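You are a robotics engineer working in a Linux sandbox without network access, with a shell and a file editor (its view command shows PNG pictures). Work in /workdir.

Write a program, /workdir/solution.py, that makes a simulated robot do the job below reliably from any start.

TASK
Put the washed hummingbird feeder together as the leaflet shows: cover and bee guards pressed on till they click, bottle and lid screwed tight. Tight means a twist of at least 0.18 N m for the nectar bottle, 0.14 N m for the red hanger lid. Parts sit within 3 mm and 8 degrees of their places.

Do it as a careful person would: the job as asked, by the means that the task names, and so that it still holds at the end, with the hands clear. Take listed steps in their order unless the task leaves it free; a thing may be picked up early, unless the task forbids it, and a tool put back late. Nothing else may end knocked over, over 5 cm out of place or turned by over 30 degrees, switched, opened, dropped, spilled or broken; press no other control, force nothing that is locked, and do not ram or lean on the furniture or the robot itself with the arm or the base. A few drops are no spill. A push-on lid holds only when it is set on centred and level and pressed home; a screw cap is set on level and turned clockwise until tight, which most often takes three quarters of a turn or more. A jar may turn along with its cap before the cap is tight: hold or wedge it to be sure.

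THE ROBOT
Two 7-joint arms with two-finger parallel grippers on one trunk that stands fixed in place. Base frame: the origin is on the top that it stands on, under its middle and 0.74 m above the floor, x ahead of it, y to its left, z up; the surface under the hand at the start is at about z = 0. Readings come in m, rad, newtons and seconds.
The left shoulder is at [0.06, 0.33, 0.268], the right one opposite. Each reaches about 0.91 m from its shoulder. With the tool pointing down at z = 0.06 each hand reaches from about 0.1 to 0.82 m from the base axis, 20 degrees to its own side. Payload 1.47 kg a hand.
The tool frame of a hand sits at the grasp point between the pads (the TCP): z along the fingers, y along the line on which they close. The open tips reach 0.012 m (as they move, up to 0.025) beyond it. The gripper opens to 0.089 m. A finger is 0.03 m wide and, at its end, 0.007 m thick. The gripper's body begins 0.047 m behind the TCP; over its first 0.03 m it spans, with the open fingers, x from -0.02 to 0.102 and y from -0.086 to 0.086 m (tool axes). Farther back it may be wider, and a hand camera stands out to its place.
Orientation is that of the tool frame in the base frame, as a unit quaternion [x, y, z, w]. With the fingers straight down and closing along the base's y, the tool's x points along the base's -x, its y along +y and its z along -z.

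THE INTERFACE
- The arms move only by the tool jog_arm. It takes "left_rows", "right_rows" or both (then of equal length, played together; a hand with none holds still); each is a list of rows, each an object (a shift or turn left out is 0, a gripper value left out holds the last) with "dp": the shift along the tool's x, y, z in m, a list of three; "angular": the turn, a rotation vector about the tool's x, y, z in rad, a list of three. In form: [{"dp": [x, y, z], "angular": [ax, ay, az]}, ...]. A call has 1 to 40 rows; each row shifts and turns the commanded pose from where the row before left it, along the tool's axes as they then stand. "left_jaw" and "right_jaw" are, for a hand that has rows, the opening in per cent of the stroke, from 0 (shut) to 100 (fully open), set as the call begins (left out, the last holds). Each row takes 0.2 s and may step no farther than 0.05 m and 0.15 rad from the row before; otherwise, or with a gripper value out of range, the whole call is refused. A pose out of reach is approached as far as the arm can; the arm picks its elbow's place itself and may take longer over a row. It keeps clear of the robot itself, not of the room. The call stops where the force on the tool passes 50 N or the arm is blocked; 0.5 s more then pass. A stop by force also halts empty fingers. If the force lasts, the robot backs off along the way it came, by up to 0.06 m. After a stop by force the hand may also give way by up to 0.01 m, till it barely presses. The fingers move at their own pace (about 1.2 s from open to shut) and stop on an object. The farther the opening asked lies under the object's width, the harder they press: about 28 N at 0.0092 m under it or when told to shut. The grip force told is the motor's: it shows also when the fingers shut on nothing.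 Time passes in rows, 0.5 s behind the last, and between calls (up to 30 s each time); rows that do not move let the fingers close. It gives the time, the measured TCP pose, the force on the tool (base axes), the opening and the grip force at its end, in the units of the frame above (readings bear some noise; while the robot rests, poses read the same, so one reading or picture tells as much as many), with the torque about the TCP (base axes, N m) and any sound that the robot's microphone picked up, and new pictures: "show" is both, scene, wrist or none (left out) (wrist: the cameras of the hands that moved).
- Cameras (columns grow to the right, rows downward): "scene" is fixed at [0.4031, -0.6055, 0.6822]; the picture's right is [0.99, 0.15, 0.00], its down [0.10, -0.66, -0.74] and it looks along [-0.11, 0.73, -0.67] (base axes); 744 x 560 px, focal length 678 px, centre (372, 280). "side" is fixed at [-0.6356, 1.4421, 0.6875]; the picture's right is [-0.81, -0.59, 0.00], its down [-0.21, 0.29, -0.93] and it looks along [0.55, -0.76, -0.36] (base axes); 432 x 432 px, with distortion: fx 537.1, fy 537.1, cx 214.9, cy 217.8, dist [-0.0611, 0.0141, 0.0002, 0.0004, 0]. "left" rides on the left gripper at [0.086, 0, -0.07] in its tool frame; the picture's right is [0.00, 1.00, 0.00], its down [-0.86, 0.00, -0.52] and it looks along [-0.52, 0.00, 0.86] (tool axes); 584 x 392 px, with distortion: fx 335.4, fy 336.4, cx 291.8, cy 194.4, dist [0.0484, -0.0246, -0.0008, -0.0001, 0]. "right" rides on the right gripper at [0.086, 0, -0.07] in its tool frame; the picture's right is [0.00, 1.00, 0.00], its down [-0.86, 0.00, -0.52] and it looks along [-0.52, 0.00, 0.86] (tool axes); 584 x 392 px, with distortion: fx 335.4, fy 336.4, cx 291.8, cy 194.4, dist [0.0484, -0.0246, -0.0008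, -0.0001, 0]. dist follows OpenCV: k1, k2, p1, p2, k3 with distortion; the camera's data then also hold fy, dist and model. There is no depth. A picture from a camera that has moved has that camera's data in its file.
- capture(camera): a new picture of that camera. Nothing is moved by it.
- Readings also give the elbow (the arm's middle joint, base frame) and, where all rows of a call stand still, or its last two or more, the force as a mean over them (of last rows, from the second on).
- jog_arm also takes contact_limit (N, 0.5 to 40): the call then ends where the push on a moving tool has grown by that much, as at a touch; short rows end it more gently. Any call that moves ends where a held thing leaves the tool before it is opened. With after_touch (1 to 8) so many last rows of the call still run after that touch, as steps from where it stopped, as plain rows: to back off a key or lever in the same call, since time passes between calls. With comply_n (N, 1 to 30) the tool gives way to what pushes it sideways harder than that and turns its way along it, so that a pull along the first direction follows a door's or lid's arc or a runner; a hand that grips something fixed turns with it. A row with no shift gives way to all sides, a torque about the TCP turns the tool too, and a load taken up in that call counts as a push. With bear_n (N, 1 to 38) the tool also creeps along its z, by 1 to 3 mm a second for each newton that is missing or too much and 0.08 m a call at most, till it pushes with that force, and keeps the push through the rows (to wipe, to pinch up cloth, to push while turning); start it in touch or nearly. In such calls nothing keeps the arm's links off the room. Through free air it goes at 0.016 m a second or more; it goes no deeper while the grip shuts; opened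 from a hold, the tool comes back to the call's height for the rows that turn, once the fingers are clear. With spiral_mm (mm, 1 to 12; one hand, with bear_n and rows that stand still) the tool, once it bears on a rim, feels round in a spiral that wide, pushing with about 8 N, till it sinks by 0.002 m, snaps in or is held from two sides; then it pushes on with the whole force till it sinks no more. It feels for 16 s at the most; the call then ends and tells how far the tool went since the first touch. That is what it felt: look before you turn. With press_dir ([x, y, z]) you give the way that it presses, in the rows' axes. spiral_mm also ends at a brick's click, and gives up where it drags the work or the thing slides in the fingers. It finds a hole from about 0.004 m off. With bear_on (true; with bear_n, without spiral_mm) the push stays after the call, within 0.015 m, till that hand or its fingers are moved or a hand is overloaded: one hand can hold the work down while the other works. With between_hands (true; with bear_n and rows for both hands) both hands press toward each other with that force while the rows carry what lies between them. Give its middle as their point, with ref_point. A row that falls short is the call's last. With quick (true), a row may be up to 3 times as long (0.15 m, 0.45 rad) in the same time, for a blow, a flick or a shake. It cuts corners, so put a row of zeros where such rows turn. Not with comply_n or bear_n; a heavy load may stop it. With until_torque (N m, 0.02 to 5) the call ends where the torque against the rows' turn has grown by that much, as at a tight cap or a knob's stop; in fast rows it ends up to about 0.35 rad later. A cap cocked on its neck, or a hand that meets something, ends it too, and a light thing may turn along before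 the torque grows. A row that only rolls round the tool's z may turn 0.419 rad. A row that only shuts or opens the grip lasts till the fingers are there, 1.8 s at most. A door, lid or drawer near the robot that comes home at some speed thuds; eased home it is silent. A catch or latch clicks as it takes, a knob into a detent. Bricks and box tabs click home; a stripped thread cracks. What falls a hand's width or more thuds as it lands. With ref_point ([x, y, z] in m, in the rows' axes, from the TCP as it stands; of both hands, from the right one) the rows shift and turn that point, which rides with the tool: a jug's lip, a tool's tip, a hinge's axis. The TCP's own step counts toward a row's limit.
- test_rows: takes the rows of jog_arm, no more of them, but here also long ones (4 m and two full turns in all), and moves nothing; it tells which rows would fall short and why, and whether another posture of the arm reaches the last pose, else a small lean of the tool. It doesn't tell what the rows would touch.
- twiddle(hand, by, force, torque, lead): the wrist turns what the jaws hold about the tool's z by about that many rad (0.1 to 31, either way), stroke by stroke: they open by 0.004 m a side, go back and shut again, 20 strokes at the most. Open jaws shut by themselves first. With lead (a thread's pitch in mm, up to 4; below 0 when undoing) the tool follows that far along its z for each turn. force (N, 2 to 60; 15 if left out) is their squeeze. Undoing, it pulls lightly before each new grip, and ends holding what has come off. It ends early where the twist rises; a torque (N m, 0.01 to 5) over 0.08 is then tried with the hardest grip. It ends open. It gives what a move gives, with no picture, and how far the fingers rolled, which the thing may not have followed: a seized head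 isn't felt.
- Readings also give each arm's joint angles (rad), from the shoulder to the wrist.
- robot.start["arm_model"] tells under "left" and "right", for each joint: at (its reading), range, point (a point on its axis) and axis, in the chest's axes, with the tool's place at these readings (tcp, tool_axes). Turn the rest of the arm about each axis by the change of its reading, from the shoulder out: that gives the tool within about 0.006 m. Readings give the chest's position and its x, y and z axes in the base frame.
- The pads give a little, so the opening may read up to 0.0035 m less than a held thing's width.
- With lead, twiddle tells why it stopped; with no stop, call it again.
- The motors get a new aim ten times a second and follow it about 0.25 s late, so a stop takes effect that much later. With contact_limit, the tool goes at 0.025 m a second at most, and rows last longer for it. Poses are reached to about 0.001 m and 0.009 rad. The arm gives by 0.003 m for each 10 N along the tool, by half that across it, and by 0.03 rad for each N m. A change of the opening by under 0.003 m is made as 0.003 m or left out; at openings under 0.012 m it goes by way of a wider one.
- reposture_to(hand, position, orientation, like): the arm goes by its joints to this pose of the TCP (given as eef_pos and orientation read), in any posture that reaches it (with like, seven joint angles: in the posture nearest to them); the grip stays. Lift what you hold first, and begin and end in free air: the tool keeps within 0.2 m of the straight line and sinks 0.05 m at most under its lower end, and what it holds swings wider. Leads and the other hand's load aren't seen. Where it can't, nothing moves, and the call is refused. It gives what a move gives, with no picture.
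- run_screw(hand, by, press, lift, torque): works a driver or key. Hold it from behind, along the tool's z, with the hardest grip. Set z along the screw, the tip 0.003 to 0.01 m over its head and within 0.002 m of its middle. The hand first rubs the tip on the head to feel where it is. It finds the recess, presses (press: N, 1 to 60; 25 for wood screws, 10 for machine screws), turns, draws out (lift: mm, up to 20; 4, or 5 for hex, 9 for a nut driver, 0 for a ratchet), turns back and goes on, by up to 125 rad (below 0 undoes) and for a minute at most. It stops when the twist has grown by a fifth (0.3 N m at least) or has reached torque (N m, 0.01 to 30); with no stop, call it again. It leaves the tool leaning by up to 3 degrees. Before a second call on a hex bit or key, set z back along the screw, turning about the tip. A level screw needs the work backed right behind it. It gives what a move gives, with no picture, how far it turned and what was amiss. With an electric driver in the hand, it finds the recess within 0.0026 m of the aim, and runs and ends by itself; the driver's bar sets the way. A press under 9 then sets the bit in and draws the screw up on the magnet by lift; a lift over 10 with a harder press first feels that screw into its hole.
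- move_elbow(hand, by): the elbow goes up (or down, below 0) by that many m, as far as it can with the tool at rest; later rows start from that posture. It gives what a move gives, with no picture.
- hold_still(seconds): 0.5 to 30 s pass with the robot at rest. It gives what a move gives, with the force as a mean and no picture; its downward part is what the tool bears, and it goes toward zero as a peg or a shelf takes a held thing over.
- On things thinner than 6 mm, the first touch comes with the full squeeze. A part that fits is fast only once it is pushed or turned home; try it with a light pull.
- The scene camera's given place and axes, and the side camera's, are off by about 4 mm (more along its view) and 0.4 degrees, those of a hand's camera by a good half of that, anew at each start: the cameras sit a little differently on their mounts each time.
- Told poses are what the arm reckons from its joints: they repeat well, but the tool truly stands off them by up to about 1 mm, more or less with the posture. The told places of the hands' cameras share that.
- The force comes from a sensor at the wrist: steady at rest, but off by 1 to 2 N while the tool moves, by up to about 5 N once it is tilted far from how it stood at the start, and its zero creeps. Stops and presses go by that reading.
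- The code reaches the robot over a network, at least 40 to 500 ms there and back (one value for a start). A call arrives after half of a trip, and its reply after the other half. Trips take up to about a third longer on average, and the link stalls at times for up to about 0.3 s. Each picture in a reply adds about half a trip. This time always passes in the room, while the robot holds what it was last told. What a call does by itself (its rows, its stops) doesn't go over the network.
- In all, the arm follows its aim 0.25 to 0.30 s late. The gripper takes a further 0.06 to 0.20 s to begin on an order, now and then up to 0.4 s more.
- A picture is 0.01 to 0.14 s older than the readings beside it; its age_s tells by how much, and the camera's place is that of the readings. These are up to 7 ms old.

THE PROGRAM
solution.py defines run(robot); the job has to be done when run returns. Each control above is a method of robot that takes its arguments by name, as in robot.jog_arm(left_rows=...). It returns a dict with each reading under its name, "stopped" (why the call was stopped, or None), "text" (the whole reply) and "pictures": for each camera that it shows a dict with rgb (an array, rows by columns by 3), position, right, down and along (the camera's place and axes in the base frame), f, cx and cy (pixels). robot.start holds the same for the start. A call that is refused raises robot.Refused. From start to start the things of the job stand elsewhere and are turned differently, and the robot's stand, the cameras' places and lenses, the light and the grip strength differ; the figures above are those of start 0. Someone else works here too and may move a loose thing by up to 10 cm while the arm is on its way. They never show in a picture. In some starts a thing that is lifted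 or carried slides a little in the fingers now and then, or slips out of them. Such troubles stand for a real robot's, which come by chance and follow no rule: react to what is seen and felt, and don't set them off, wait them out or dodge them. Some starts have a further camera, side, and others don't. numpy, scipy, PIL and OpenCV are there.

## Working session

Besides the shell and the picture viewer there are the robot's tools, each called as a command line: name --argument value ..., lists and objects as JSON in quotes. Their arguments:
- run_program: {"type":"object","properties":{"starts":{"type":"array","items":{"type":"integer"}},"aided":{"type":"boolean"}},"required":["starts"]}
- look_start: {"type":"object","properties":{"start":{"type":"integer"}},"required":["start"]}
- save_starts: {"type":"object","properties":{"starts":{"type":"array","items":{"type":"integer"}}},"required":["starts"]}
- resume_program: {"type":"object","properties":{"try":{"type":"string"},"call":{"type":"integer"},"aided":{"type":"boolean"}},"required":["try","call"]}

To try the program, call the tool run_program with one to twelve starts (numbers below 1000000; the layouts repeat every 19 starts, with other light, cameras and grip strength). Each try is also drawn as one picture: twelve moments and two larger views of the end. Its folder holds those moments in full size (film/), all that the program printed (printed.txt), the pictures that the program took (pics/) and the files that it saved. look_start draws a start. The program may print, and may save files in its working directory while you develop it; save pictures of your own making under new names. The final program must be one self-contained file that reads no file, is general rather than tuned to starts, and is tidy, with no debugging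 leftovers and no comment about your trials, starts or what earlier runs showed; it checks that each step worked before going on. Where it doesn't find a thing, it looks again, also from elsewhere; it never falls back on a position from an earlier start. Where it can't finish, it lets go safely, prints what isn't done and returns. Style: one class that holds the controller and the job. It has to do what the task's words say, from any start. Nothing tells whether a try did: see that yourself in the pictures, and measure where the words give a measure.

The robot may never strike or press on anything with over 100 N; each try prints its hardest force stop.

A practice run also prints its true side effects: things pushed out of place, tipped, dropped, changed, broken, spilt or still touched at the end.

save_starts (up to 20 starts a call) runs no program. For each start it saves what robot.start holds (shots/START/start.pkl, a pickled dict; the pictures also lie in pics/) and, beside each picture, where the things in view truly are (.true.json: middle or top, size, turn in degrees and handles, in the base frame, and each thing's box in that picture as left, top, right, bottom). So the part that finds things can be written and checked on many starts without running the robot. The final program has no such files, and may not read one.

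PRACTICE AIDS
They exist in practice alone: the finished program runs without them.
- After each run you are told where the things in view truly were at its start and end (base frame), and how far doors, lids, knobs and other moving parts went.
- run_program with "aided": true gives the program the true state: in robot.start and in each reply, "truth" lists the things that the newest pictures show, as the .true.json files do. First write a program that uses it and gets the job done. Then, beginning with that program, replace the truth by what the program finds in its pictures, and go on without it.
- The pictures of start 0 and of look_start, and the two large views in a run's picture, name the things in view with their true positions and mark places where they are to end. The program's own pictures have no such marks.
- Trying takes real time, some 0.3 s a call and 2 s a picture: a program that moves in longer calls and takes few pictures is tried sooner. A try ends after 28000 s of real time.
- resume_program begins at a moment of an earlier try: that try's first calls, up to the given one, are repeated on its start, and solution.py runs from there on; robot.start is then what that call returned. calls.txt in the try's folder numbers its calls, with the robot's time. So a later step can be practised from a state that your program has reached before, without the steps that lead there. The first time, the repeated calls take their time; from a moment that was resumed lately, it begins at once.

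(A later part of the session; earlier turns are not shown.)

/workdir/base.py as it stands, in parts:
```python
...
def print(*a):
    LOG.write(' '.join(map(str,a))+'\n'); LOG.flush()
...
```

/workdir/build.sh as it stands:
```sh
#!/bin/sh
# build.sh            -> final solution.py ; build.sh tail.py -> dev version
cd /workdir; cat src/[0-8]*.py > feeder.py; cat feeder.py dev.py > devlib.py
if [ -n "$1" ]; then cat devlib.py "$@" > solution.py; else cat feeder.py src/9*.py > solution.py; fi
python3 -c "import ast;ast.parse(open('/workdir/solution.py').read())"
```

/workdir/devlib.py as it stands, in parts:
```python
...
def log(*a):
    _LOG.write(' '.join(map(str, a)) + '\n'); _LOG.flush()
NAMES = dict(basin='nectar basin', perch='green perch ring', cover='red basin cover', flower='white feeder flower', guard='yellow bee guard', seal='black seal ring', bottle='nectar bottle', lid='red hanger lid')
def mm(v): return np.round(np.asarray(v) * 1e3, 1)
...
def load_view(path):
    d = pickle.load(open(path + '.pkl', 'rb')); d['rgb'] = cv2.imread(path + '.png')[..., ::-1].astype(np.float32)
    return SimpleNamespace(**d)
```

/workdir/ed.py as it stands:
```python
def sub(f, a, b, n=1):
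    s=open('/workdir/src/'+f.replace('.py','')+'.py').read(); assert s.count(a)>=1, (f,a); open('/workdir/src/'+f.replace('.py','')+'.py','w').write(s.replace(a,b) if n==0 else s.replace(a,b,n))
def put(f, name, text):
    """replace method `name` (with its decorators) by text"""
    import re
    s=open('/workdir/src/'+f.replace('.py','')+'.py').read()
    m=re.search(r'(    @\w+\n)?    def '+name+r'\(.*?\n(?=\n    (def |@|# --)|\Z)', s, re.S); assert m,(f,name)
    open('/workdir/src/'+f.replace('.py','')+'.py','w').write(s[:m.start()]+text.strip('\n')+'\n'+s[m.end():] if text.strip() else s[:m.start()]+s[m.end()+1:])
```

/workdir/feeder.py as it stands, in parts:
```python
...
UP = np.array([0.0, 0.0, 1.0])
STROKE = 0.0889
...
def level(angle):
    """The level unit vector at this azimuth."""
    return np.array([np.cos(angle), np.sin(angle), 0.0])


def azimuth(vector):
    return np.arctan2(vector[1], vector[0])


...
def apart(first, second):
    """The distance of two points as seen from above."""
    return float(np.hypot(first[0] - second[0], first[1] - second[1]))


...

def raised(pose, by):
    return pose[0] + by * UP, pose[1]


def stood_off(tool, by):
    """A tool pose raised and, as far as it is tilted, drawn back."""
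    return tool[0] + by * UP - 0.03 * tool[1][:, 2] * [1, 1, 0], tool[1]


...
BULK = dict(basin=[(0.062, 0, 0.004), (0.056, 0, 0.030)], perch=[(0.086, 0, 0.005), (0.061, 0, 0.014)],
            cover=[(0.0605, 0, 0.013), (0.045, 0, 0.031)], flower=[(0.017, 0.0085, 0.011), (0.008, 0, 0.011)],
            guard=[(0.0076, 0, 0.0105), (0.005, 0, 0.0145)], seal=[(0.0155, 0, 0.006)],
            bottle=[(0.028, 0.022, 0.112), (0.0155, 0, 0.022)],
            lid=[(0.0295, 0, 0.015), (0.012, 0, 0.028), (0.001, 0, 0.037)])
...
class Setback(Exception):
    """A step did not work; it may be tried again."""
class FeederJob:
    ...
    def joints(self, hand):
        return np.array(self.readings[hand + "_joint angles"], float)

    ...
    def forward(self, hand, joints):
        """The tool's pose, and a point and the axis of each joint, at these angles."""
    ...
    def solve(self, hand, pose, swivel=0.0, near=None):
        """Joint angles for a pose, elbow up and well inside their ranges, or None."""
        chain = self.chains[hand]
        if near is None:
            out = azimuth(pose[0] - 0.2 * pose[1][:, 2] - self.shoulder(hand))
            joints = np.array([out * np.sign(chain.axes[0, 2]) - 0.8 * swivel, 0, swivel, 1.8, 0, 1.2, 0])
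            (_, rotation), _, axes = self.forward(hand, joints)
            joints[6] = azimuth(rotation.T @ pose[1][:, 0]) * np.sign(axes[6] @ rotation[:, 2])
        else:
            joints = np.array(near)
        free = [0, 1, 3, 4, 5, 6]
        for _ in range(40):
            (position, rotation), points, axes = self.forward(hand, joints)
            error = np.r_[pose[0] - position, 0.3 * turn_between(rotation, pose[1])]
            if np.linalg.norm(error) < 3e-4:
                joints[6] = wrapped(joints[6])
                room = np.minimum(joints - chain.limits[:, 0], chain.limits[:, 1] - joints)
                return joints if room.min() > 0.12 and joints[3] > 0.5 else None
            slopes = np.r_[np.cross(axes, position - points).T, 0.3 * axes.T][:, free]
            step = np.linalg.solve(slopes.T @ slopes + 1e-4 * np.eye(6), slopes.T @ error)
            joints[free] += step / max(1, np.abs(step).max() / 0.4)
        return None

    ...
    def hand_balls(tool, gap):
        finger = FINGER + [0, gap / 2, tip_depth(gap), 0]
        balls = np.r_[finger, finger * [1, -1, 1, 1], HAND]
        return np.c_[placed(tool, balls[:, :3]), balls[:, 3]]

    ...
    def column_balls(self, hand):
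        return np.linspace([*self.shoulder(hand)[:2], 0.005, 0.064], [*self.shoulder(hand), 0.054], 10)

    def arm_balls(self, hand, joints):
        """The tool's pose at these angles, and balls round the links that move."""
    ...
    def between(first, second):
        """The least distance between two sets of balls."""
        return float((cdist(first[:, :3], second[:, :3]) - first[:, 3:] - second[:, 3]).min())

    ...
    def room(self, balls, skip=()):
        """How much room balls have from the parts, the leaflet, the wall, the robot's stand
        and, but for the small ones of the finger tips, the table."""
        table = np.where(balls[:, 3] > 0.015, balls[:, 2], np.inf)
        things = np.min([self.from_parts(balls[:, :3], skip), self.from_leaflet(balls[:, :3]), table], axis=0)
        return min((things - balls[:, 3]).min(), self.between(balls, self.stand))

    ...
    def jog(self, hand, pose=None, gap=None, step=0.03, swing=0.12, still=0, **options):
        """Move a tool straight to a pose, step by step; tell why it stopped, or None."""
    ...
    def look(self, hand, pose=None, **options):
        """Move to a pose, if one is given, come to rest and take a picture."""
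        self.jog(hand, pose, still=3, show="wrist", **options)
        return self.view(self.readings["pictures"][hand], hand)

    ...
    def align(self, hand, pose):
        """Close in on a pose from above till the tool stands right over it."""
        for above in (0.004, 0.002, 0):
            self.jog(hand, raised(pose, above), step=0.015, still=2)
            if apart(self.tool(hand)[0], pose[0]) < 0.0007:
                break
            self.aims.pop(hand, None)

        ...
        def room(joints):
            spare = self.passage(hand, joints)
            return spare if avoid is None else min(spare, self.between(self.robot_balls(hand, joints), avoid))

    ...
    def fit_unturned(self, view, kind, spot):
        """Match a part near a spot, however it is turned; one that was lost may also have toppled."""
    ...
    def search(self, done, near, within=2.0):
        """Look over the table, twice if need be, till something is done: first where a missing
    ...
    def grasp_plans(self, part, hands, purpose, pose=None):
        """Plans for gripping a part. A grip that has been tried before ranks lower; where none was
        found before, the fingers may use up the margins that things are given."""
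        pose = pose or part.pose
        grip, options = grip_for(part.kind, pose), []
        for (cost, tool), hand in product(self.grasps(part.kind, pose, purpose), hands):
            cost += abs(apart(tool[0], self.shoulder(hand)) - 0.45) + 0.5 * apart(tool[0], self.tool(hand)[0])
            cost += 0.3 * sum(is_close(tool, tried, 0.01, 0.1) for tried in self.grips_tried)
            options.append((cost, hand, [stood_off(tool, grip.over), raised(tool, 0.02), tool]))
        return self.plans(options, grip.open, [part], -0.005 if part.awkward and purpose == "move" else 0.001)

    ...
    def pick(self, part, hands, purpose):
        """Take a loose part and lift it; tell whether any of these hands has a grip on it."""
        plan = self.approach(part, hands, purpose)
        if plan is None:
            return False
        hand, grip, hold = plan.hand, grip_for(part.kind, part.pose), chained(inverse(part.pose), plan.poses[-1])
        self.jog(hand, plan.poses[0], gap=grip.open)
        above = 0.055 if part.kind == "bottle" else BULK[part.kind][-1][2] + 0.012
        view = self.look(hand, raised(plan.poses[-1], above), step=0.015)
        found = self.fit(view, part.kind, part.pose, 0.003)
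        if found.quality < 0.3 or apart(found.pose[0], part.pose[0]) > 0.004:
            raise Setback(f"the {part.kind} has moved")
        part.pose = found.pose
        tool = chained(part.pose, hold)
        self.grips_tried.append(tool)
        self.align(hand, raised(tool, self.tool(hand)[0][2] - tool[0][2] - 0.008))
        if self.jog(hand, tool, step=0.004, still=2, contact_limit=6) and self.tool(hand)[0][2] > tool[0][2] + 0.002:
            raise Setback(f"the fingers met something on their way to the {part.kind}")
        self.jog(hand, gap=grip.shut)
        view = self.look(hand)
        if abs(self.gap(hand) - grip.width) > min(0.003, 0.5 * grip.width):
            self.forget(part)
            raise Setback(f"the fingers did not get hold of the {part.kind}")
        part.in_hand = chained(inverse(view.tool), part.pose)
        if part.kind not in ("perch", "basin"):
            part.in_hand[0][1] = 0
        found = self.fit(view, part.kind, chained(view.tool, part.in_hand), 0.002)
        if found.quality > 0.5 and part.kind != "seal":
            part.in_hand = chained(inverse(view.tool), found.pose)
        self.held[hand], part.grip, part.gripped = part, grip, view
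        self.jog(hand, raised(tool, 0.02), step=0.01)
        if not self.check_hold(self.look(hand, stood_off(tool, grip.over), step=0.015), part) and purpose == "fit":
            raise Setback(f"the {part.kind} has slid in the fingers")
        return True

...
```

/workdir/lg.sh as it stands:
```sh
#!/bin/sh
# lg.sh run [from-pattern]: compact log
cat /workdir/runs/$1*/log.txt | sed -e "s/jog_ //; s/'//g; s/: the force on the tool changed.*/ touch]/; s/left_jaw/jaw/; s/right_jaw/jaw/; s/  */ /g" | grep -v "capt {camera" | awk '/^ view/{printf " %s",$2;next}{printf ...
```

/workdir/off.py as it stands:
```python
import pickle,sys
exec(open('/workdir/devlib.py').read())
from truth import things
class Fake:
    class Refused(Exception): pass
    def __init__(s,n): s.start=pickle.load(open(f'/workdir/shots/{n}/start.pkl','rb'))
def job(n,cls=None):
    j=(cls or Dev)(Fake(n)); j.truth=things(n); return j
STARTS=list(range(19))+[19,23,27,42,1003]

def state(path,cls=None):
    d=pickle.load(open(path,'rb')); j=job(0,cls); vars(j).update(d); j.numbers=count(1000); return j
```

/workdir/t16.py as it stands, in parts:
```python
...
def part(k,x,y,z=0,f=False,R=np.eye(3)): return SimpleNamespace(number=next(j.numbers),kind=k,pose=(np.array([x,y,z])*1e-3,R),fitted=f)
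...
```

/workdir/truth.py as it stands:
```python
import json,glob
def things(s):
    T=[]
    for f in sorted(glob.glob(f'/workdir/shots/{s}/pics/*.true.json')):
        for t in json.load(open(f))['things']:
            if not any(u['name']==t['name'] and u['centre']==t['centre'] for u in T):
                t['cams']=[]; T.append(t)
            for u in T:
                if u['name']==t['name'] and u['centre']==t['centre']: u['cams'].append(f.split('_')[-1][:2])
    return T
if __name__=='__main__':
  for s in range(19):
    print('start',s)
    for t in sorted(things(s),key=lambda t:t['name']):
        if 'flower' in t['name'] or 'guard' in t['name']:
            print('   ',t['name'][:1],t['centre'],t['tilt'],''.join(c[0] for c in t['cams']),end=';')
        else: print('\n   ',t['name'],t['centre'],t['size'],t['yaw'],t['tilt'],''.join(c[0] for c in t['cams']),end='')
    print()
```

```bash
cd /workdir; cat > t26.py <<'EOF'
exec(open('off.py').read())
import glob,re
j=job(0)
def feats(h,q,gap=STROKE):
    tool,arm=j.arm_balls(h,q); hb=j.hand_balls(tool,gap); col=j.column_balls(h)
    return dict(hand_col=j.between(hb,col),hand_up=j.between(hb,arm[:3]),wrist_col=j.between(arm[8:],col),wrist_up=j.between(arm[8:],arm[:3]),elb_z=arm[4,2],elb_col=j.between(arm[3:6],col))
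seen={}; ok=[]
for f in sorted(glob.glob('runs/0[23]*/log.txt')):
    last={}
    for l in open(f):
        m=re.search(r' repo +([lr]) .* q\[([^]]*)\]',l)
        if m:
            h='left' if m[1]=='l' else 'right'; q=np.array(m[2].split(),float)
            if h in last and np.abs(q-last[h])[:6].max()>1.5 and f>'runs/025' and 'stopped' not in l:
                seen.setdefault(tuple(np.round(q[1:6],1)),(h,q,last[h],f[5:-8]))
            else: ok.append((h,q))
            last[h]=q
for h,q,q0,f in list(seen.values())[:22]:
    pose=j.forward(h,q)[0]; n=j.solve(h,pose)
    print(f,h[0],q,'mine',None if n is None else np.round(n,2), None if n is None else {k:int(1e3*v) for k,v in feats(h,n).items()})
print('accepted extremes')
sel=[(h,q) for h,q in ok if q[1]<-1.2 and abs(q[4])<.7]
S={tuple(np.round(q[[1,3,5]],1)):(h,q) for h,q in sel}
for h,q in sorted(S.values(),key=lambda x:x[1][1])[:16]: print(h[0],q,{k:int(1e3*v) for k,v in feats(h,q).items()})
EOF
python3 t26.py
```

```text
025_start10 l [ 0.54 -1.14  0.12  2.66 -2.32 -1.26  1.97] mine [ 1.67 -1.76  0.    2.98 -0.    1.14  0.  ] {'hand_col': 67, 'hand_up': 71, 'wrist_col': 72, 'wrist_up': 74, 'elb_z': 263, 'elb_col': 169}
025_start10 r [ 0.76 -1.14  0.07  2.65 -2.4  -1.2   2.08] mine [ 1.76 -1.8   0.    2.98  0.    1.18  0.01] {'hand_col': 62, 'hand_up': 66, 'wrist_col': 72, 'wrist_up': 74, 'elb_z': 251, 'elb_col': 166}
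025_start10 l [-1.14 -0.91  0.01  1.99  2.8  -1.65 -2.52] mine [-2.   -1.41  0.    2.27  0.06  1.76 -0.12] {'hand_col': 170, 'hand_up': 153, 'wrist_col': 239, 'wrist_up': 181, 'elb_z': 367, 'elb_col': 177}
025_start102 l [ 0.55 -1.13  0.12  2.66 -2.32 -1.25  1.97] mine [ 1.65 -1.76  0.    2.98  0.02  1.13 -0.02] {'hand_col': 68, 'hand_up': 71, 'wrist_col': 71, 'wrist_up': 73, 'elb_z': 265, 'elb_col': 169}
025_start102 l [ 0.54 -1.13  0.13  2.65 -2.32 -1.25  1.98] mine [ 1.66 -1.74  0.    2.97 -0.01  1.13  0.  ] {'hand_col': 70, 'hand_up': 74, 'wrist_col': 73, 'wrist_up': 75, 'elb_z': 270, 'elb_col': 170}
025_start102 l [ 0.89 -1.52  0.07  2.45 -0.29  2.68  2.51] mine [-1.86 -1.76  0.    2.68  0.    1.69  0.  ] {'hand_col': 72, 'hand_up': 70, 'wrist_col': 146, 'wrist_up': 124, 'elb_z': 265, 'elb_col': 169}
025_start12 l [ 0.56 -1.6   0.07  2.48 -0.51  2.62  2.07] mine [-1.92 -1.69  0.    2.7  -0.    1.61  0.01] {'hand_col': 77, 'hand_up': 80, 'wrist_col': 142, 'wrist_up': 122, 'elb_z': 286, 'elb_col': 173}
025_start12 r [ 2.66 -1.14 -0.06  2.64  2.45 -1.15 -2.15] mine [ 1.72 -1.81  0.    2.98  0.03  1.18 -0.04] {'hand_col': 61, 'hand_up': 65, 'wrist_col': 71, 'wrist_up': 73, 'elb_z': 249, 'elb_col': 166}
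025_start12 r [ 1.01 -1.51  0.05  2.44 -0.21  2.71  2.69] mine [-1.9  -1.76  0.    2.69  0.02  1.69 -0.04] {'hand_col': 72, 'hand_up': 67, 'wrist_col': 144, 'wrist_up': 123, 'elb_z': 264, 'elb_col': 169}
025_start13 l [-0.86 -1.11  0.01  2.46 -2.75 -1.42  2.34] mine [-0.06 -1.72  0.    2.7   0.01  1.63 -0.02] {'hand_col': 74, 'hand_up': 77, 'wrist_col': 140, 'wrist_up': 121, 'elb_z': 276, 'elb_col': 171}
025_start18 r [ 2.27 -1.03  0.34  2.31 -0.49  1.7   1.34] mine None None
025_start18 r [ 0.51 -1.09  0.19  2.63 -2.26 -1.21  1.99] mine [ 1.64 -1.64  0.    2.97 -0.01  1.01  0.02] {'hand_col': 86, 'hand_up': 89, 'wrist_col': 74, 'wrist_up': 75, 'elb_z': 301, 'elb_col': 175}
026_start206 l [ 2.24 -1.52  0.12  2.49 -0.38  2.55  2.17] mine [-0.23 -1.81  0.    2.67  0.01  1.75 -0.01] {'hand_col': 70, 'hand_up': 56, 'wrist_col': 148, 'wrist_up': 125, 'elb_z': 249, 'elb_col': 166}
026_start208 r [ 0.95 -1.09  0.03  2.46 -2.74 -1.42  2.33] mine [ 1.73 -1.69  0.    2.71  0.03  1.62 -0.05] {'hand_col': 74, 'hand_up': 77, 'wrist_col': 138, 'wrist_up': 119, 'elb_z': 284, 'elb_col': 173}
027_start0 r [ 0.98 -1.04  0.07  2.43 -2.76 -1.34  2.46] mine [ 1.75 -1.63  0.    2.71 -0.03  1.54  0.04] {'hand_col': 80, 'hand_up': 84, 'wrist_col': 140, 'wrist_up': 121, 'elb_z': 302, 'elb_col': 175}
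027_start0 l [ 0.69 -1.12 -0.    2.46  2.76 -1.43 -2.35] mine [-0.12 -1.73  0.    2.7  -0.    1.64 -0.  ] {'hand_col': 73, 'hand_up': 77, 'wrist_col': 142, 'wrist_up': 122, 'elb_z': 272, 'elb_col': 171}
027_start1 l [ 0.41 -1.09  0.02  2.45 -2.75 -1.4   2.37] mine [ 1.12 -1.7   0.    2.7   0.04  1.6  -0.07] {'hand_col': 76, 'hand_up': 78, 'wrist_col': 138, 'wrist_up': 119, 'elb_z': 283, 'elb_col': 173}
027_start1 l [ 0.4  -1.09  0.03  2.45 -2.74 -1.41  2.36] mine [ 1.22 -1.69  0.    2.7   0.    1.6   0.01] {'hand_col': 76, 'hand_up': 80, 'wrist_col': 141, 'wrist_up': 121, 'elb_z': 285, 'elb_col': 173}
027_start10 r [ 0.7  -1.14  0.05  2.64 -2.44 -1.18  2.11] mine [ 1.63 -1.82  0.    2.97  0.01  1.2  -0.01] {'hand_col': 60, 'hand_up': 65, 'wrist_col': 74, 'wrist_up': 75, 'elb_z': 247, 'elb_col': 165}
027_start17 r [ 0.95 -1.5   0.07  2.45 -0.25  2.67  2.58] mine [-1.84 -1.78  0.    2.68  0.    1.72  0.  ] {'hand_col': 71, 'hand_up': 64, 'wrist_col': 147, 'wrist_up': 125, 'elb_z': 258, 'elb_col': 168}
027_start17 l [-1.98 -1.63 -0.06  2.51  0.59  2.53 -1.84] mine [ 0.32 -1.68  0.    2.7  -0.    1.6   0.  ] {'hand_col': 77, 'hand_up': 80, 'wrist_col': 141, 'wrist_up': 121, 'elb_z': 289, 'elb_col': 174}
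027_start17 r [ 0.89 -1.52  0.07  2.46 -0.29  2.68  2.5 ] mine [-1.95 -1.78  0.    2.69  0.04  1.69 -0.08] {'hand_col': 69, 'hand_up': 64, 'wrist_col': 141, 'wrist_up': 121, 'elb_z': 259, 'elb_col': 168}
accepted extremes
l [ 1.97 -1.8  -0.    2.67  0.03  1.75 -0.05] {'hand_col': 71, 'hand_up': 54, 'wrist_col': 147, 'wrist_up': 125, 'elb_z': 252, 'elb_col': 166}
r [ 1.7  -1.79  0.01  2.97  0.05  1.18 -0.05] {'hand_col': 63, 'hand_up': 66, 'wrist_col': 72, 'wrist_up': 75, 'elb_z': 256, 'elb_col': 167}
r [ 0.28 -1.79 -0.    2.68 -0.01  1.74  0.02] {'hand_col': 69, 'hand_up': 59, 'wrist_col': 147, 'wrist_up': 125, 'elb_z': 255, 'elb_col': 167}
r [ 1.64 -1.75  0.01  2.97  0.03  1.13 -0.02] {'hand_col': 70, 'hand_up': 73, 'wrist_col': 73, 'wrist_up': 75, 'elb_z': 268, 'elb_col': 170}
r [ 1.64 -1.74  0.01  2.97  0.03  1.13 -0.03] {'hand_col': 70, 'hand_up': 73, 'wrist_col': 73, 'wrist_up': 75, 'elb_z': 271, 'elb_col': 170}
r [ 1.22 -1.74 -0.    2.7   0.01  1.66 -0.02] {'hand_col': 71, 'hand_up': 74, 'wrist_col': 141, 'wrist_up': 121, 'elb_z': 270, 'elb_col': 170}
l [ 1.26 -1.72 -0.    2.64  0.02  1.78 -0.04] {'hand_col': 71, 'hand_up': 52, 'wrist_col': 155, 'wrist_up': 130, 'elb_z': 276, 'elb_col': 171}
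r [ 1.74 -1.7   0.    2.7   0.03  1.61 -0.04] {'hand_col': 76, 'hand_up': 79, 'wrist_col': 140, 'wrist_up': 120, 'elb_z': 282, 'elb_col': 173}
r [ 0.75 -1.68  0.09  2.6  -0.52  2.13  1.22] {'hand_col': 71, 'hand_up': 80, 'wrist_col': 182, 'wrist_up': 159, 'elb_z': 293, 'elb_col': 174}
r [ 1.   -1.66  0.01  2.84  0.02  1.35 -0.02] {'hand_col': 70, 'hand_up': 73, 'wrist_col': 106, 'wrist_up': 100, 'elb_z': 294, 'elb_col': 174}
l [ 1.68 -1.66  0.01  2.97  0.03  1.05 -0.02] {'hand_col': 81, 'hand_up': 83, 'wrist_col': 73, 'wrist_up': 75, 'elb_z': 294, 'elb_col': 174}
r [-0.61 -1.65 -0.08  2.57  0.58  2.29 -1.47] {'hand_col': 72, 'hand_up': 23, 'wrist_col': 138, 'wrist_up': 114, 'elb_z': 292, 'elb_col': 175}
r [ 0.28 -1.63 -0.    2.51 -0.01  1.74  0.02] {'hand_col': 108, 'hand_up': 95, 'wrist_col': 188, 'wrist_up': 150, 'elb_z': 303, 'elb_col': 175}
r [ 1.01 -1.62  0.01  2.88  0.02  1.19 -0.02] {'hand_col': 82, 'hand_up': 84, 'wrist_col': 96, 'wrist_up': 94, 'elb_z': 306, 'elb_col': 175}
r [ 1.71 -1.62  0.02  2.97  0.03  1.   -0.02] {'hand_col': 87, 'hand_up': 89, 'wrist_col': 73, 'wrist_up': 74, 'elb_z': 307, 'elb_col': 175}
r [ 0.65 -1.61  0.01  2.78  0.01  1.46 -0.01] {'hand_col': 72, 'hand_up': 75, 'wrist_col': 121, 'wrist_up': 109, 'elb_z': 309, 'elb_col': 176}
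```

```bash
cd /workdir; python3 - <<'EOF'
from ed import *
sub('10_arm','return joints if room.min() > 0.12 and joints[3] > 0.5 else None','return joints if room.min() > 0.12 and joints[1] > -1.3 and joints[3] > 0.5 else None')
sub('00_head','''def raised(pose, by):
    return pose[0] + by * UP, pose[1]''','''def raised(pose, by, way=UP):
    return pose[0] + by * way, pose[1]''')
sub('50_hold','''        """Plans for gripping a part. A grip that has been tried before ranks lower; where none was
        found before, the fingers may use up the margins that things are given."""''','''        """Plans for gripping a part. A grip that has been tried before ranks lower; where none was
        found before, the fingers may use up the margins that things are given. A small part in an
        awkward place is approached along the fingers, and any other from above."""''')
sub('50_hold','''            options.append((cost, hand, [stood_off(tool, grip.over), raised(tool, 0.02), tool]))''','''            way = -tool[1][:, 2] if purpose == "move" and BULK[part.kind][0][0] < 0.02 else UP
            options.append((cost, hand, [stood_off(tool, grip.over), raised(tool, 0.02, way), tool]))''')
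sub('50_hold','''        above = 0.055 if part.kind == "bottle" else BULK[part.kind][-1][2] + 0.012
        view = self.look(hand, raised(plan.poses[-1], above), step=0.015)''','''        way = (plan.poses[1][0] - plan.poses[2][0]) / 0.02
        above = 0.055 if part.kind == "bottle" else BULK[part.kind][-1][2] + 0.012 / way[2]
        view = self.look(hand, raised(plan.poses[-1], above, way), step=0.015)''')
sub('50_hold','''        self.align(hand, raised(tool, self.tool(hand)[0][2] - tool[0][2] - 0.008))
        if self.jog(hand, tool, step=0.004, still=2, contact_limit=6) and self.tool(hand)[0][2] > tool[0][2] + 0.002:
            raise Setback(f"the fingers met something on their way to the {part.kind}")''','''        self.align(hand, raised(tool, above - 0.008, way))
        self.jog(hand, tool, step=0.004, still=2, contact_limit=6)
        if (self.tool(hand)[0] - tool[0]) @ way > 0.0025:
            raise Setback(f"the fingers do not get down to the {part.kind}")''')
sub('50_hold','''        self.jog(hand, raised(tool, 0.02), step=0.01)
        if not''','''        self.jog(hand, raised(tool, 0.02, way), step=0.01)
        if not''')
EOF
W=170 ./lg.sh 033_start301 | sed -e 's/ F\[[^]]*\] T\[[^]]*\]//' | grep -v NEW | grep -B14 -A12 "out of reach" | head -50; echo; W=150 ./lg.sh 033_start304 | sed -e 's/ F\[[^]]*\] T\[[^]]*\]//' | grep -E "attach|FORGET|leaflet|##|NEW FALSE|slip" | head -70
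```

```text
 inhand basin d [-0. 0. 0.] [ 0. -0. 0.] q0.65 seen0.45
 hold basin [292.8 365.9 90.2] r[ 0. 0. -0.] true-own [-0.8 0.1 -0.2] yaw -85.0 tilt 0
19 t50 repo l [380.1 392.9 130.4] yaw-0 z[0.1 0.1] gap5.1/26.6 q[-0.17 -0.34 -0.02 2.69 -0.01 0.79 -0.19] 
20 t51 l [380. 393. 130.1] yaw-0 z[0.1 0.1] gap5.1/26.8  v013
 inhand basin d [-0. 0. 0.] [-0. -0. -0.] q0.62 seen0.45
 hold basin [380.1 339.9 89.7] r[ 0. 0.1 -0. ] true-own [-0.1 0.1 -0.7] yaw -85.0 tilt 0
21 t53 l [380.2 392.8 60.1] yaw-0 z[0. 0.1] gap5.1/27.2 
22 t56 {contact_limit: 3} l [380.3 393.5 40.3] yaw-0 z[ 0.1 -0. ] gap5.1/27.4 ["stopped in row 13 (left hand) touch]
23 t58 {jaw: 24.75} l [380.3 393.5 40.3] yaw-0 z[ 0.1 -0. ] gap21.8/0.1 
24 t60 l [379.1 393.2 131.2] yaw-0 z[ 0.1 -0. ] gap21.8/0.1 
25 t64 repo l [244.4 551.1 346. ] yaw50 z[18.3 21.9] gap21.8/0.1 q[-0.88 -1.13 0. 2.69 0. 1.06 0. ] 
26 t66 {jaw: 100.0} l [244.6 551.2 345.7] yaw50 z[18.2 21.9] gap88.9/0.0 
27 t67 l [244.6 551.2 345.7] yaw50 z[18.2 21.9] gap88.9/0.0  v014
 FORGET basin [274.3 561.1 0. ] r[0. 0. 0.]
## Setback in placing perch 1 of 1: the perch is out of reach
28 t70 repo l [313.8 545. 131.3] yaw60 z[-0.3 0.1] gap88.9/0.1 q[-0.72 -0.32 0.02 2.66 0. 0.8 0.35] 
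29 t72 l [314.1 544.9 131.7] yaw60 z[-0.1 0.2] gap88.9/0.0  v015
 measure perch [263.8 573.2 0. ] r[0. 0. 0.] true-own [ 0.2 -0.2 -1. ] yaw 173.0 tilt 0
30 t75 {jaw: 22.5} l [313.1 544.5 132. ] yaw60 z[-0.1 0.2] gap19.9/0.1 
31 t77 l [313.2 544.2 58.1] yaw60 z[-0.1 0.2] gap19.9/0.0  v016
32 t79 l [313.5 544.5 53.9] yaw60 z[-0.1 0.2] gap19.9/0.0 
33 t81 {contact_limit: 6} l [313.8 544.7 31.5] yaw60 z[-0.1 0.2] gap19.9/0.1 
34 t82 {jaw: 0.0} l [313.9 544.8 31.6] yaw60 z[-0.1 0.2] gap5.1/27.1 
35 t84 l [313.9 544.8 31.6] yaw60 z[-0.1 0.2] gap5.1/26.9  v017
36 t85 l [313.9 544.6 52.1] yaw60 z[-0.1 0.1] gap5.1/26.8 
37 t88 l [313.7 544.2 132.2] yaw60 z[-0.1 0.1] gap5.1/26.4  v018
 inhand perch d [ 0.7 -1. 0.4] [ 0.7 -0.5 0.4] q0.68 seen0.44

 NEW FALSE flower v002 None [552. 169.7 5. ] q1.00 s1.00 c86 blur17
 NEW FALSE flower v002 None [489.7 176.4 5. ] q1.00 s1.00 c85 blur17
 NEW FALSE flower v002 None [620.4 407.4 5. ] q1.00 s0.83 c88 blur20
 NEW FALSE seal v002 None [308.6 587.6 5. ] q0.60 s1.00 c39 blur22
 FORGET seal [308.5 588.5 0. ] r[0. 0. 0.] v011
 NEW FALSE seal v011 None [308.7 587.5 5. ] q0.60 s1.00 c37 blur22
 FORGET seal [308.9 588. 0. ] r[0. 0. 0.] v023
 NEW FALSE seal v023 None [308.4 587.3 5. ] q0.57 s1.00 c40 blur22
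 FORGET seal [309.3 588. 0. ] r[0. 0. 0.] v031
 NEW FALSE seal v031 None [308.4 587.9 5. ] q0.57 s1.00 c33 blur22
 FORGET seal [308.4 587.9 0. ] r[0. 0. 0.] v033
 NEW FALSE seal v033 None [308.5 588. 5. ] q0.60 s1.00 c34 blur22
 FORGET seal [309. 588.4 0. ] r[0. 0. 0.] v039
 NEW FALSE seal v039 None [309. 588.5 5. ] q0.57 s1.00 c36 blur22
 FORGET seal [308.9 587.9 0. ] r[0. 0. 0.] v049
 NEW FALSE seal v051 None [308.4 587.2 5. ] q0.60 s1.00 c38 blur22
 FORGET seal [308.1 587.7 0. ] r[0. 0. 0.] v073
 NEW FALSE seal v073 None [308.7 587.7 5. ] q0.60 s1.00 c40 blur22
leaflet [711.9 103.8 0. ] r[ 0. 0. -86.1] (array([ 1., -0., 0.]), np.float64(0.8249137903363393))
 FORGET seal [308.5 588.2 0. ] r[0. 0. 0.]
 attach perch [337.9 223.6 3.5] r[0. 0. 0.2] true-own [-0.9 -1.6 -0.5] yaw 151.0 tilt 0
 attach cover [336.9 222.1 22. ] r[ 0. 0. 15.2] true-own [-0.9 -0.1 1. ] yaw 61.0 tilt 0
 attach flower [377.3 233.7 34. ] r[ 0. 0. -4.9] true-own [-0.3 -0.7 0. ] yaw -128.0 tilt 0
 attach flower [327.1 261.4 34. ] r[ 0. 0. -47.6] true-own [ 0.9 -0.4 0. ] yaw 106.0 tilt 0
 attach flower [298.5 210.4 34. ] r[ -0. -0. -110.3] true-own [ 0.5 -0.4 0. ] yaw -20.0 tilt 0
 attach flower [350. 183. 34.] r[ 0. 0. 51.7] true-own [-1. -1. 0.] yaw -75.0 tilt 0
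 attach guard [379.8 233.7 45.4] r[ 0. 0. -89.4] true-own [-1.8 -0.7 1.6] yaw 146.0 tilt 0
 attach guard [330.2 260.6 45.4] r[ 0. 0. -74.9] true-own [-0.2 0.4 1.6] yaw -66.0 tilt 0
 attach guard [302.5 213.6 45.4] r[ 0. 0. 89.2] true-own [-0.5 1.4 1.6] yaw -164.0 tilt 0
 attach guard [353.3 188.5 45.4] r[ 0. 0. 89.3] true-own [-0.3 -0.5 1.6] yaw 138.0 tilt 0
 attach seal [344.6 229.8 35. ] r[ 0. 0. 44.4] true-own [-0.6 -0.8 -1. ] yaw -46.0 tilt 0
 attach bottle [345.2 229.9 40. ] r[ 0. 0. -29.9] true-own [-0.2 0.1 6. ] yaw -30.0 tilt 0
 attach lid [351.3 245. 141. ] r[0. 0. 0.1] true-own [-0.3 0. 6. ] yaw -105.0 tilt 0
## The feeder is put together.
```

```bash
cd /workdir; W=150 ./lg.sh 033_start301 | sed -e 's/ F\[[^]]*\] T\[[^]]*\]//' | grep -E "survey|leaflet|NEW" | cut -c1-130 | head -40; echo; W=170 ./lg.sh 033_start304 | grep -E "NEW|survey|leaflet" | cut -c1-110 | grep -v "FALSE seal" | head -50; W=170 ./lg.sh 033_start304 | grep -B2 "^leaflet" | cut -c1-100
```

```text
 NEW true cover v002 None [201.8 153.7 5. ] q1.00 s1.00 c36 blur18
 NEW true lid v002 None [488.5 106.1 5. ] q1.00 s0.70 c35 blur19
 NEW true basin v002 None [298.9 368.3 5. ] q0.87 s1.00 c10 blur19
 NEW true bottle v002 None [412.9 -90.4 28. ] q0.94 s0.92 c10 blur19
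 NEW true flower v002 None [402.9 517.4 5. ] q1.00 s1.00 c85 blur20
 NEW true flower v002 None [436.8 461.5 5. ] q1.00 s1.00 c91 blur19
 NEW true flower v002 None [523.9 255.4 5. ] q1.00 s1.00 c92 blur19
 NEW true flower v002 None [409.7 216.4 5. ] q1.00 s1.00 c96 blur19
 NEW true guard v002 None [478.6 277.5 5. ] q1.00 s1.00 c37 blur19
 NEW true guard v002 None [423.5 144.3 5. ] q1.00 s1.00 c35 blur19
 NEW true guard v002 None [338.4 43.1 5. ] q1.00 s1.00 c38 blur18
 NEW true seal v002 None [157.8 26.4 5. ] q1.00 s1.00 c27 blur18
 NEW FALSE seal v003 left [312.2 623.1 5. ] q0.63 s0.62 c10 blur5
 NEW true guard v004 right [438.2 -9.4 5. ] q0.90 s1.00 c37 blur5 v005
 NEW true perch v008 left [264.2 574.3 5. ] q0.87 s0.94 c14 blur6
leaflet [684.3 304.6 0. ] r[ 0. 0. -89.7] (array([1., 0., 0.]), np.float64(0.7785000000000001))
 survey trust0.71 blur5 basin [293.1 365.1 0. ] r[0. 0. 0.] true-own [-0.1 -1.1 0. ] yaw -86.0 tilt 0
 survey trust0.81 blur6 perch [264.2 574.3 0. ] r[0. 0. 0.] true-own [-0.2 -1.3 -1. ] yaw 173.0 tilt 0
 survey trust0.95 blur5 cover [195.7 151.5 0. ] r[0. 0. 0.] true-own [-0.7 -0.5 0. ] yaw 49.0 tilt 0
 survey trust0.95 blur6 flower [397.4 513.2 0. ] r[ 0. 0. 81.1] true-own [-0.4 -1.2 0. ] yaw 171.0 tilt 0
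 survey trust0.95 blur6 flower [430.9 457.3 0. ] r[ 0. 0. 30.6] true-own [-0.9 -1.3 0. ] yaw -96.0 tilt 0
 survey trust0.95 blur6 flower [403.2 213.2 0. ] r[ 0. 0. 37.5] true-own [-1.2 -0.2 0. ] yaw -16.0 tilt 0
 survey trust0.94 blur6 flower [517. 251.8 0. ] r[ 0. 0. -20.] true-own [-1. -0.8 0. ] yaw 70.0 tilt 0
 survey trust0.95 blur7 guard [330.6 40.7 0. ] r[0. 0. 0.] true-own [-0.6 0.3 0. ] yaw 158.0 tilt 0
 survey trust0.95 blur6 guard [416. 140.9 0. ] r[0. 0. 0.] true-own [-1. 0.1 0. ] yaw 65.0 tilt 0
 survey trust0.95 blur6 guard [471.7 273.5 0. ] r[0. 0. 0.] true-own [-0.7 -0.5 0. ] yaw -175.0 tilt 0
 survey trust0.85 blur5 guard [438.2 -9.4 0. ] r[0. 0. 0.] true-own [0.8 0.4 0. ] yaw -179.0 tilt 0
 survey trust0.85 blur6 seal [152. 25. 0.] r[0. 0. 0.] true-own [-1. -0. 0.] yaw -13.0 tilt 0
 survey trust0.89 blur5 bottle [466.3 -73.8 28. ] r[ 13.8 -89.2 13.8] true-own [ 0.1 0.7 -0. ] yaw 18.0 tilt 90
 survey trust0.95 blur7 lid [479.7 103.3 0. ] r[0. 0. 0.] true-own [-0.7 -0.3 0. ] yaw -110.0 tilt 0
 NEW FALSE basin v009 left [274.3 561.1 5. ] q0.63 s0.62 c8 blur3
 NEW true guard v084 None [450.7 237.3 5. ] q1.00 s0.90 c44 blur19
 NEW true guard v093 left [404.5 180.5 5. ] q1.00 s1.00 c37 blur6

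 NEW true cover v002 None [ 173.3 -164.5 5. ] q0.58 s1.00 c13 blur14
 NEW true lid v002 None [502.2 29.7 5. ] q0.84 s1.00 c18 blur16
 NEW true bottle v002 None [350.6 35.3 28. ] q0.83 s1.00 c14 blur15
 NEW FALSE flower v002 None [552. 169.7 5. ] q1.00 s1.00 c86 blur17
 NEW FALSE flower v002 None [489.7 176.4 5. ] q1.00 s1.00 c85 blur17
 NEW FALSE flower v002 None [620.4 407.4 5. ] q1.00 s0.83 c88 blur20
 NEW true flower v002 None [414.2 118. 5. ] q1.00 s1.00 c92 blur16
 NEW true guard v002 None [165.9 236.7 5. ] q0.90 s1.00 c27 blur18
 NEW true guard v002 None [286.9 114.6 5. ] q0.75 s1.00 c29 blur16
 NEW true guard v002 None [479.8 99.1 5. ] q0.90 s1.00 c26 blur16
 NEW true guard v002 None [576.2 -3.5 5. ] q0.90 s1.00 c22 blur16
 NEW true seal v002 None [ 292.5 -106.1 5. ] q1.00 s1.00 c27 blur14
 NEW true perch v003 left [305.2 480.5 5. ] q0.82 s0.57 c15 blur5
 NEW true basin v003 left [336.1 223. 5. ] q0.81 s0.91 c10 blur5 v005
leaflet [711.9 103.8 0. ] r[ 0. 0. -86.1] (array([ 1., -0., 0.]), np.float64(0.8249137903363393))
 survey trust0.95 blur14 cover [ 173. -164.8 0. ] r[0. 0. 0.] true-own [ -0. -12.2 0. ] yaw 18.0 tilt 0
 survey trust0.95 blur6 lid [497.7 10.6 0. ] r[0. 0. 0.] true-own [ 0.3 -1.6 0. ] yaw -105.0 tilt 0
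 survey trust0.92 blur15 bottle [413.5 18.2 28. ] r[-11.9 -89.4 -11.9] true-own [ -1.4 -19.9 -0. ] yaw 18.0 ti
 survey trust0.95 blur17 flower [552. 169.7 0. ] r[ 0. 0. 49.7] true-own [ -6. -26.7 0. ] yaw 68.0 tilt 0
 survey trust0.95 blur6 flower [489.3 154.5 0. ] r[ 0. 0. 30.] true-own [-4.3 -4.5 0. ] yaw -168.0 tilt 0
 survey trust0.95 blur20 flower [620.2 407.5 0. ] r[ 0. 0. 23.4] true-own [ -8.2 -36.5 0. ] yaw -92.0 tilt 0
 survey trust0.95 blur7 flower [410.1 95.9 0. ] r[ 0. 0. 16.7] true-own [ 0.9 -0.9 0. ] yaw -109.0 tilt 0
 survey trust0.95 blur18 guard [165.7 236.7 0. ] r[0. 0. 0.] true-own [ 2.3 -24.7 0. ] yaw 10.0 tilt 0
 survey trust0.94 blur6 guard [286.8 93.4 0. ] r[0. 0. 0.] true-own [-0.8 0.6 0. ] yaw -125.0 tilt 0
 survey trust0.95 blur7 guard [475. 78.3 0. ] r[0. 0. 0.] true-own [ 1. -2.3 0. ] yaw 107.0 tilt 0
 survey trust0.94 blur6 guard [570.2 -21.9 0. ] r[0. 0. 0.] true-own [ 0.8 -1.1 0. ] yaw 49.0 tilt 0
 survey trust0.94 blur6 seal [ 292.4 -121.5 0. ] r[0. 0. 0.] true-own [-1.4 0.5 0. ] yaw -90.0 tilt 0
 survey trust0.90 blur6 perch [303.9 481.9 0. ] r[0. 0. 0.] true-own [ 1.1 -0.9 -1. ] yaw 153.0 tilt 0
 survey trust0.79 blur18 basin [338.7 252.8 0. ] r[0. 0. 0.] true-own [ -1.7 -29.8 0. ] yaw -179.0 tilt 0
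 survey trust0.38 blur22 seal [308.4 588.1 0. ] r[0. 0. 0.] true-own [ -17.4 -709.1 0. ] yaw -90.0 tilt 0 v094
171 t463 repo r [ 570.3 -715.5 356.1] yaw34 z[23.4 16.1] F[-0.8, -0.4, 0.1] T[0.05, -0.07, -0.04] ga
172 t464 r [ 569.2 -716.7 355.9] yaw34 z[23.5 15.9] F[-0.7, -0.4, 0.2] T[0.06, -0.06, -0.03] gap88.7
leaflet [711.9 103.8 0. ] r[ 0. 0. -86.1] (array([ 1., -0., 0.]), np.float64(0.8249137903363393))
```

View /workdir/runs/033_start304/v002.png

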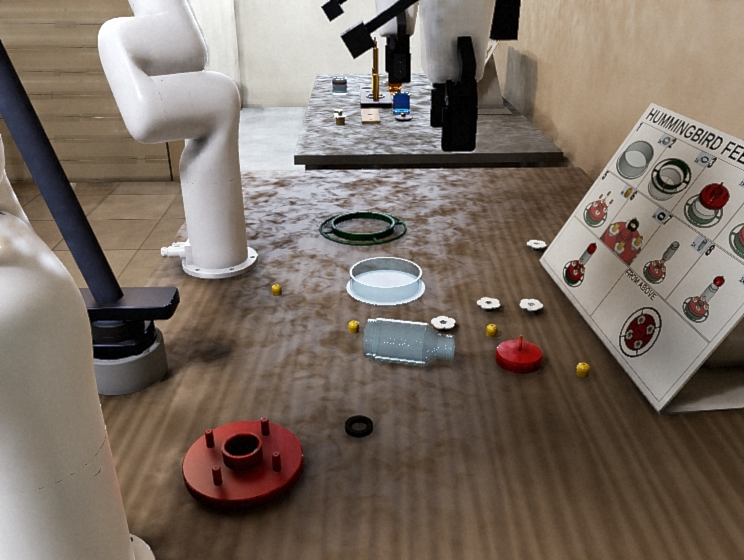

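```bash
cd /workdir; ./build.sh xr.py; cat > t27.py <<'EOF'
exec(open('off.py').read())
import glob
j=job(0); R=[]
for f in sorted(glob.glob('runs/033_start3*')+glob.glob('runs/026_start2*')+glob.glob('runs/025_start1??')):
    for n in ('v001','v002'):
        v=load_view(f+'/'+n)
        if v.hand is None and v.rgb.shape[1]==744: break
    E=[]
    for kind in ('flower','guard','seal'):
        for t in v.truth:
            if t['name']==NAMES[kind]:
                c=np.array(t['centre'])*[1,1,0]
                for _ in range(1):
                    best=max((j.fit_unturned(v,kind,c+d*level(azimuth(c-v.camera[0]))) for d in (-.03,-.015,0,.015,.03)),key=lambda m:m.quality)
                if best.quality>.85 and best.seen>.9:
                    d=np.linalg.norm(c-v.camera[0]); E.append((apart(best.pose[0],c),d,v.camera[0][2]))
    E=np.array(E)
    if len(E):
        old=E[:,0]/(0.012*E[:,1]+.005); new=E[:,0]/(0.012*E[:,1]**2/E[:,2]+.005)
        print(f[5:],mm(v.camera[0]),len(E),'err',mm(np.median(E[:,0])),mm(E[:,0].max()),'old %.2f new %.2f'%(np.percentile(old,80),np.percentile(new,80)))
EOF
python3 t27.py
```

```text
025_start101 [1135.7 -366.7  725.8] 9 err 2.1 2.8 old 0.13 new 0.09
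025_start102 [ 144.1 -437.3 1137.3] 8 err 4.4 6.3 old 0.29 new 0.29
025_start103 [ 110.   -48.4 1034.1] 8 err 10.3 12.3 old 0.57 new 0.52
025_start104 [ 504.7 -230.9 1017.5] 7 err 13.0 17.2 old 0.79 new 0.76
025_start109 [ 377.1 -274.1 1105.3] 8 err 2.0 5.5 old 0.17 new 0.16
026_start201 [-180.2 -404.3  696. ] 9 err 22.4 26.1 old 1.26 new 0.91
026_start202 [ 271.9 1085.5  391. ] 8 err 9.7 17.3 old 0.64 new 0.34
026_start203 [1208.9 -355.7  648.4] 9 err 4.9 6.6 old 0.32 new 0.24
026_start204 [ 400.  -223.6 1115.1] 5 err 13.7 13.9 old 0.71 new 0.68
026_start205 [ 492.8  210.7 1069.2] 9 err 6.0 8.6 old 0.36 new 0.35
026_start206 [  98.4   31.4 1067.6] 9 err 6.9 8.8 old 0.42 new 0.42
026_start207 [306.  732.9 636.4] 8 err 5.0 9.8 old 0.41 new 0.29
026_start208 [  51.9  -65.5 1078.8] 6 err 2.0 4.3 old 0.13 new 0.12
026_start209 [  95.6  101.5 1073.8] 6 err 5.1 6.3 old 0.31 new 0.30
026_start210 [ 356.4  275.7 1447.9] 8 err 10.3 11.0 old 0.48 new 0.48
026_start211 [  18.2   24.8 1089.3] 8 err 4.7 5.4 old 0.26 new 0.25Traceback (most recent call last):
  File "/workdir/t27.py", line 10, in <module>
    for t in v.truth:
             ^^^^^^^
TypeError: 'NoneType' object is not iterable
```

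```bash
cd /workdir; sed -i "s/for f in sorted(glob.glob('runs\/033_start3\*').*/for f in sorted(glob.glob('runs\/033_start3*')):/; s/    E=\[\]/    E=[]; v.truth=next(filter(None,(pickle.load(open(g,'rb'))['truth'] for g in sorted(glob.glob(f+'\/v0*.pkl')))))/" t27.py; python3 t27.py
```

```text
033_start300 [1287.7  493.7  313.2] 6 err 29.0 49.2 old 2.09 new 0.80
033_start301 [  68.    71.1 1071.9] 9 err 8.7 9.1 old 0.47 new 0.45
033_start302 [ 149.7 -885.8  345.4] 6 err 26.1 31.4 old 1.50 new 0.49
033_start303 [ -22.7  -37.  1056.7] 8 err 7.1 7.5 old 0.39 new 0.36
033_start304 [ 291.2 -709.3  467.7] 8 err 23.6 37.2 old 1.59 new 0.87
033_start305 [ 82.1 921.6 676.6] 7 err 12.8 13.5 old 0.74 new 0.56
033_start306 [  97.8  117.  1123.5] 7 err 7.5 8.3 old 0.44 new 0.43
033_start307 [ 105.2  201.1 1068.5] 7 err 2.1 3.5 old 0.17 new 0.16
033_start308 [ 830.7 -180.3 1011.6] 8 err 9.7 10.7 old 0.55 new 0.52
033_start309 [ 690.4 -571.1  696.2] 5 err 12.4 19.0 old 0.86 new 0.65
033_start310 [1120.5 -467.6  671.7] 9 err 22.1 31.1 old 1.37 new 0.87
033_start311 [  226.5 -1047.6   464.9] 9 err 17.2 24.2 old 1.15 new 0.69
```

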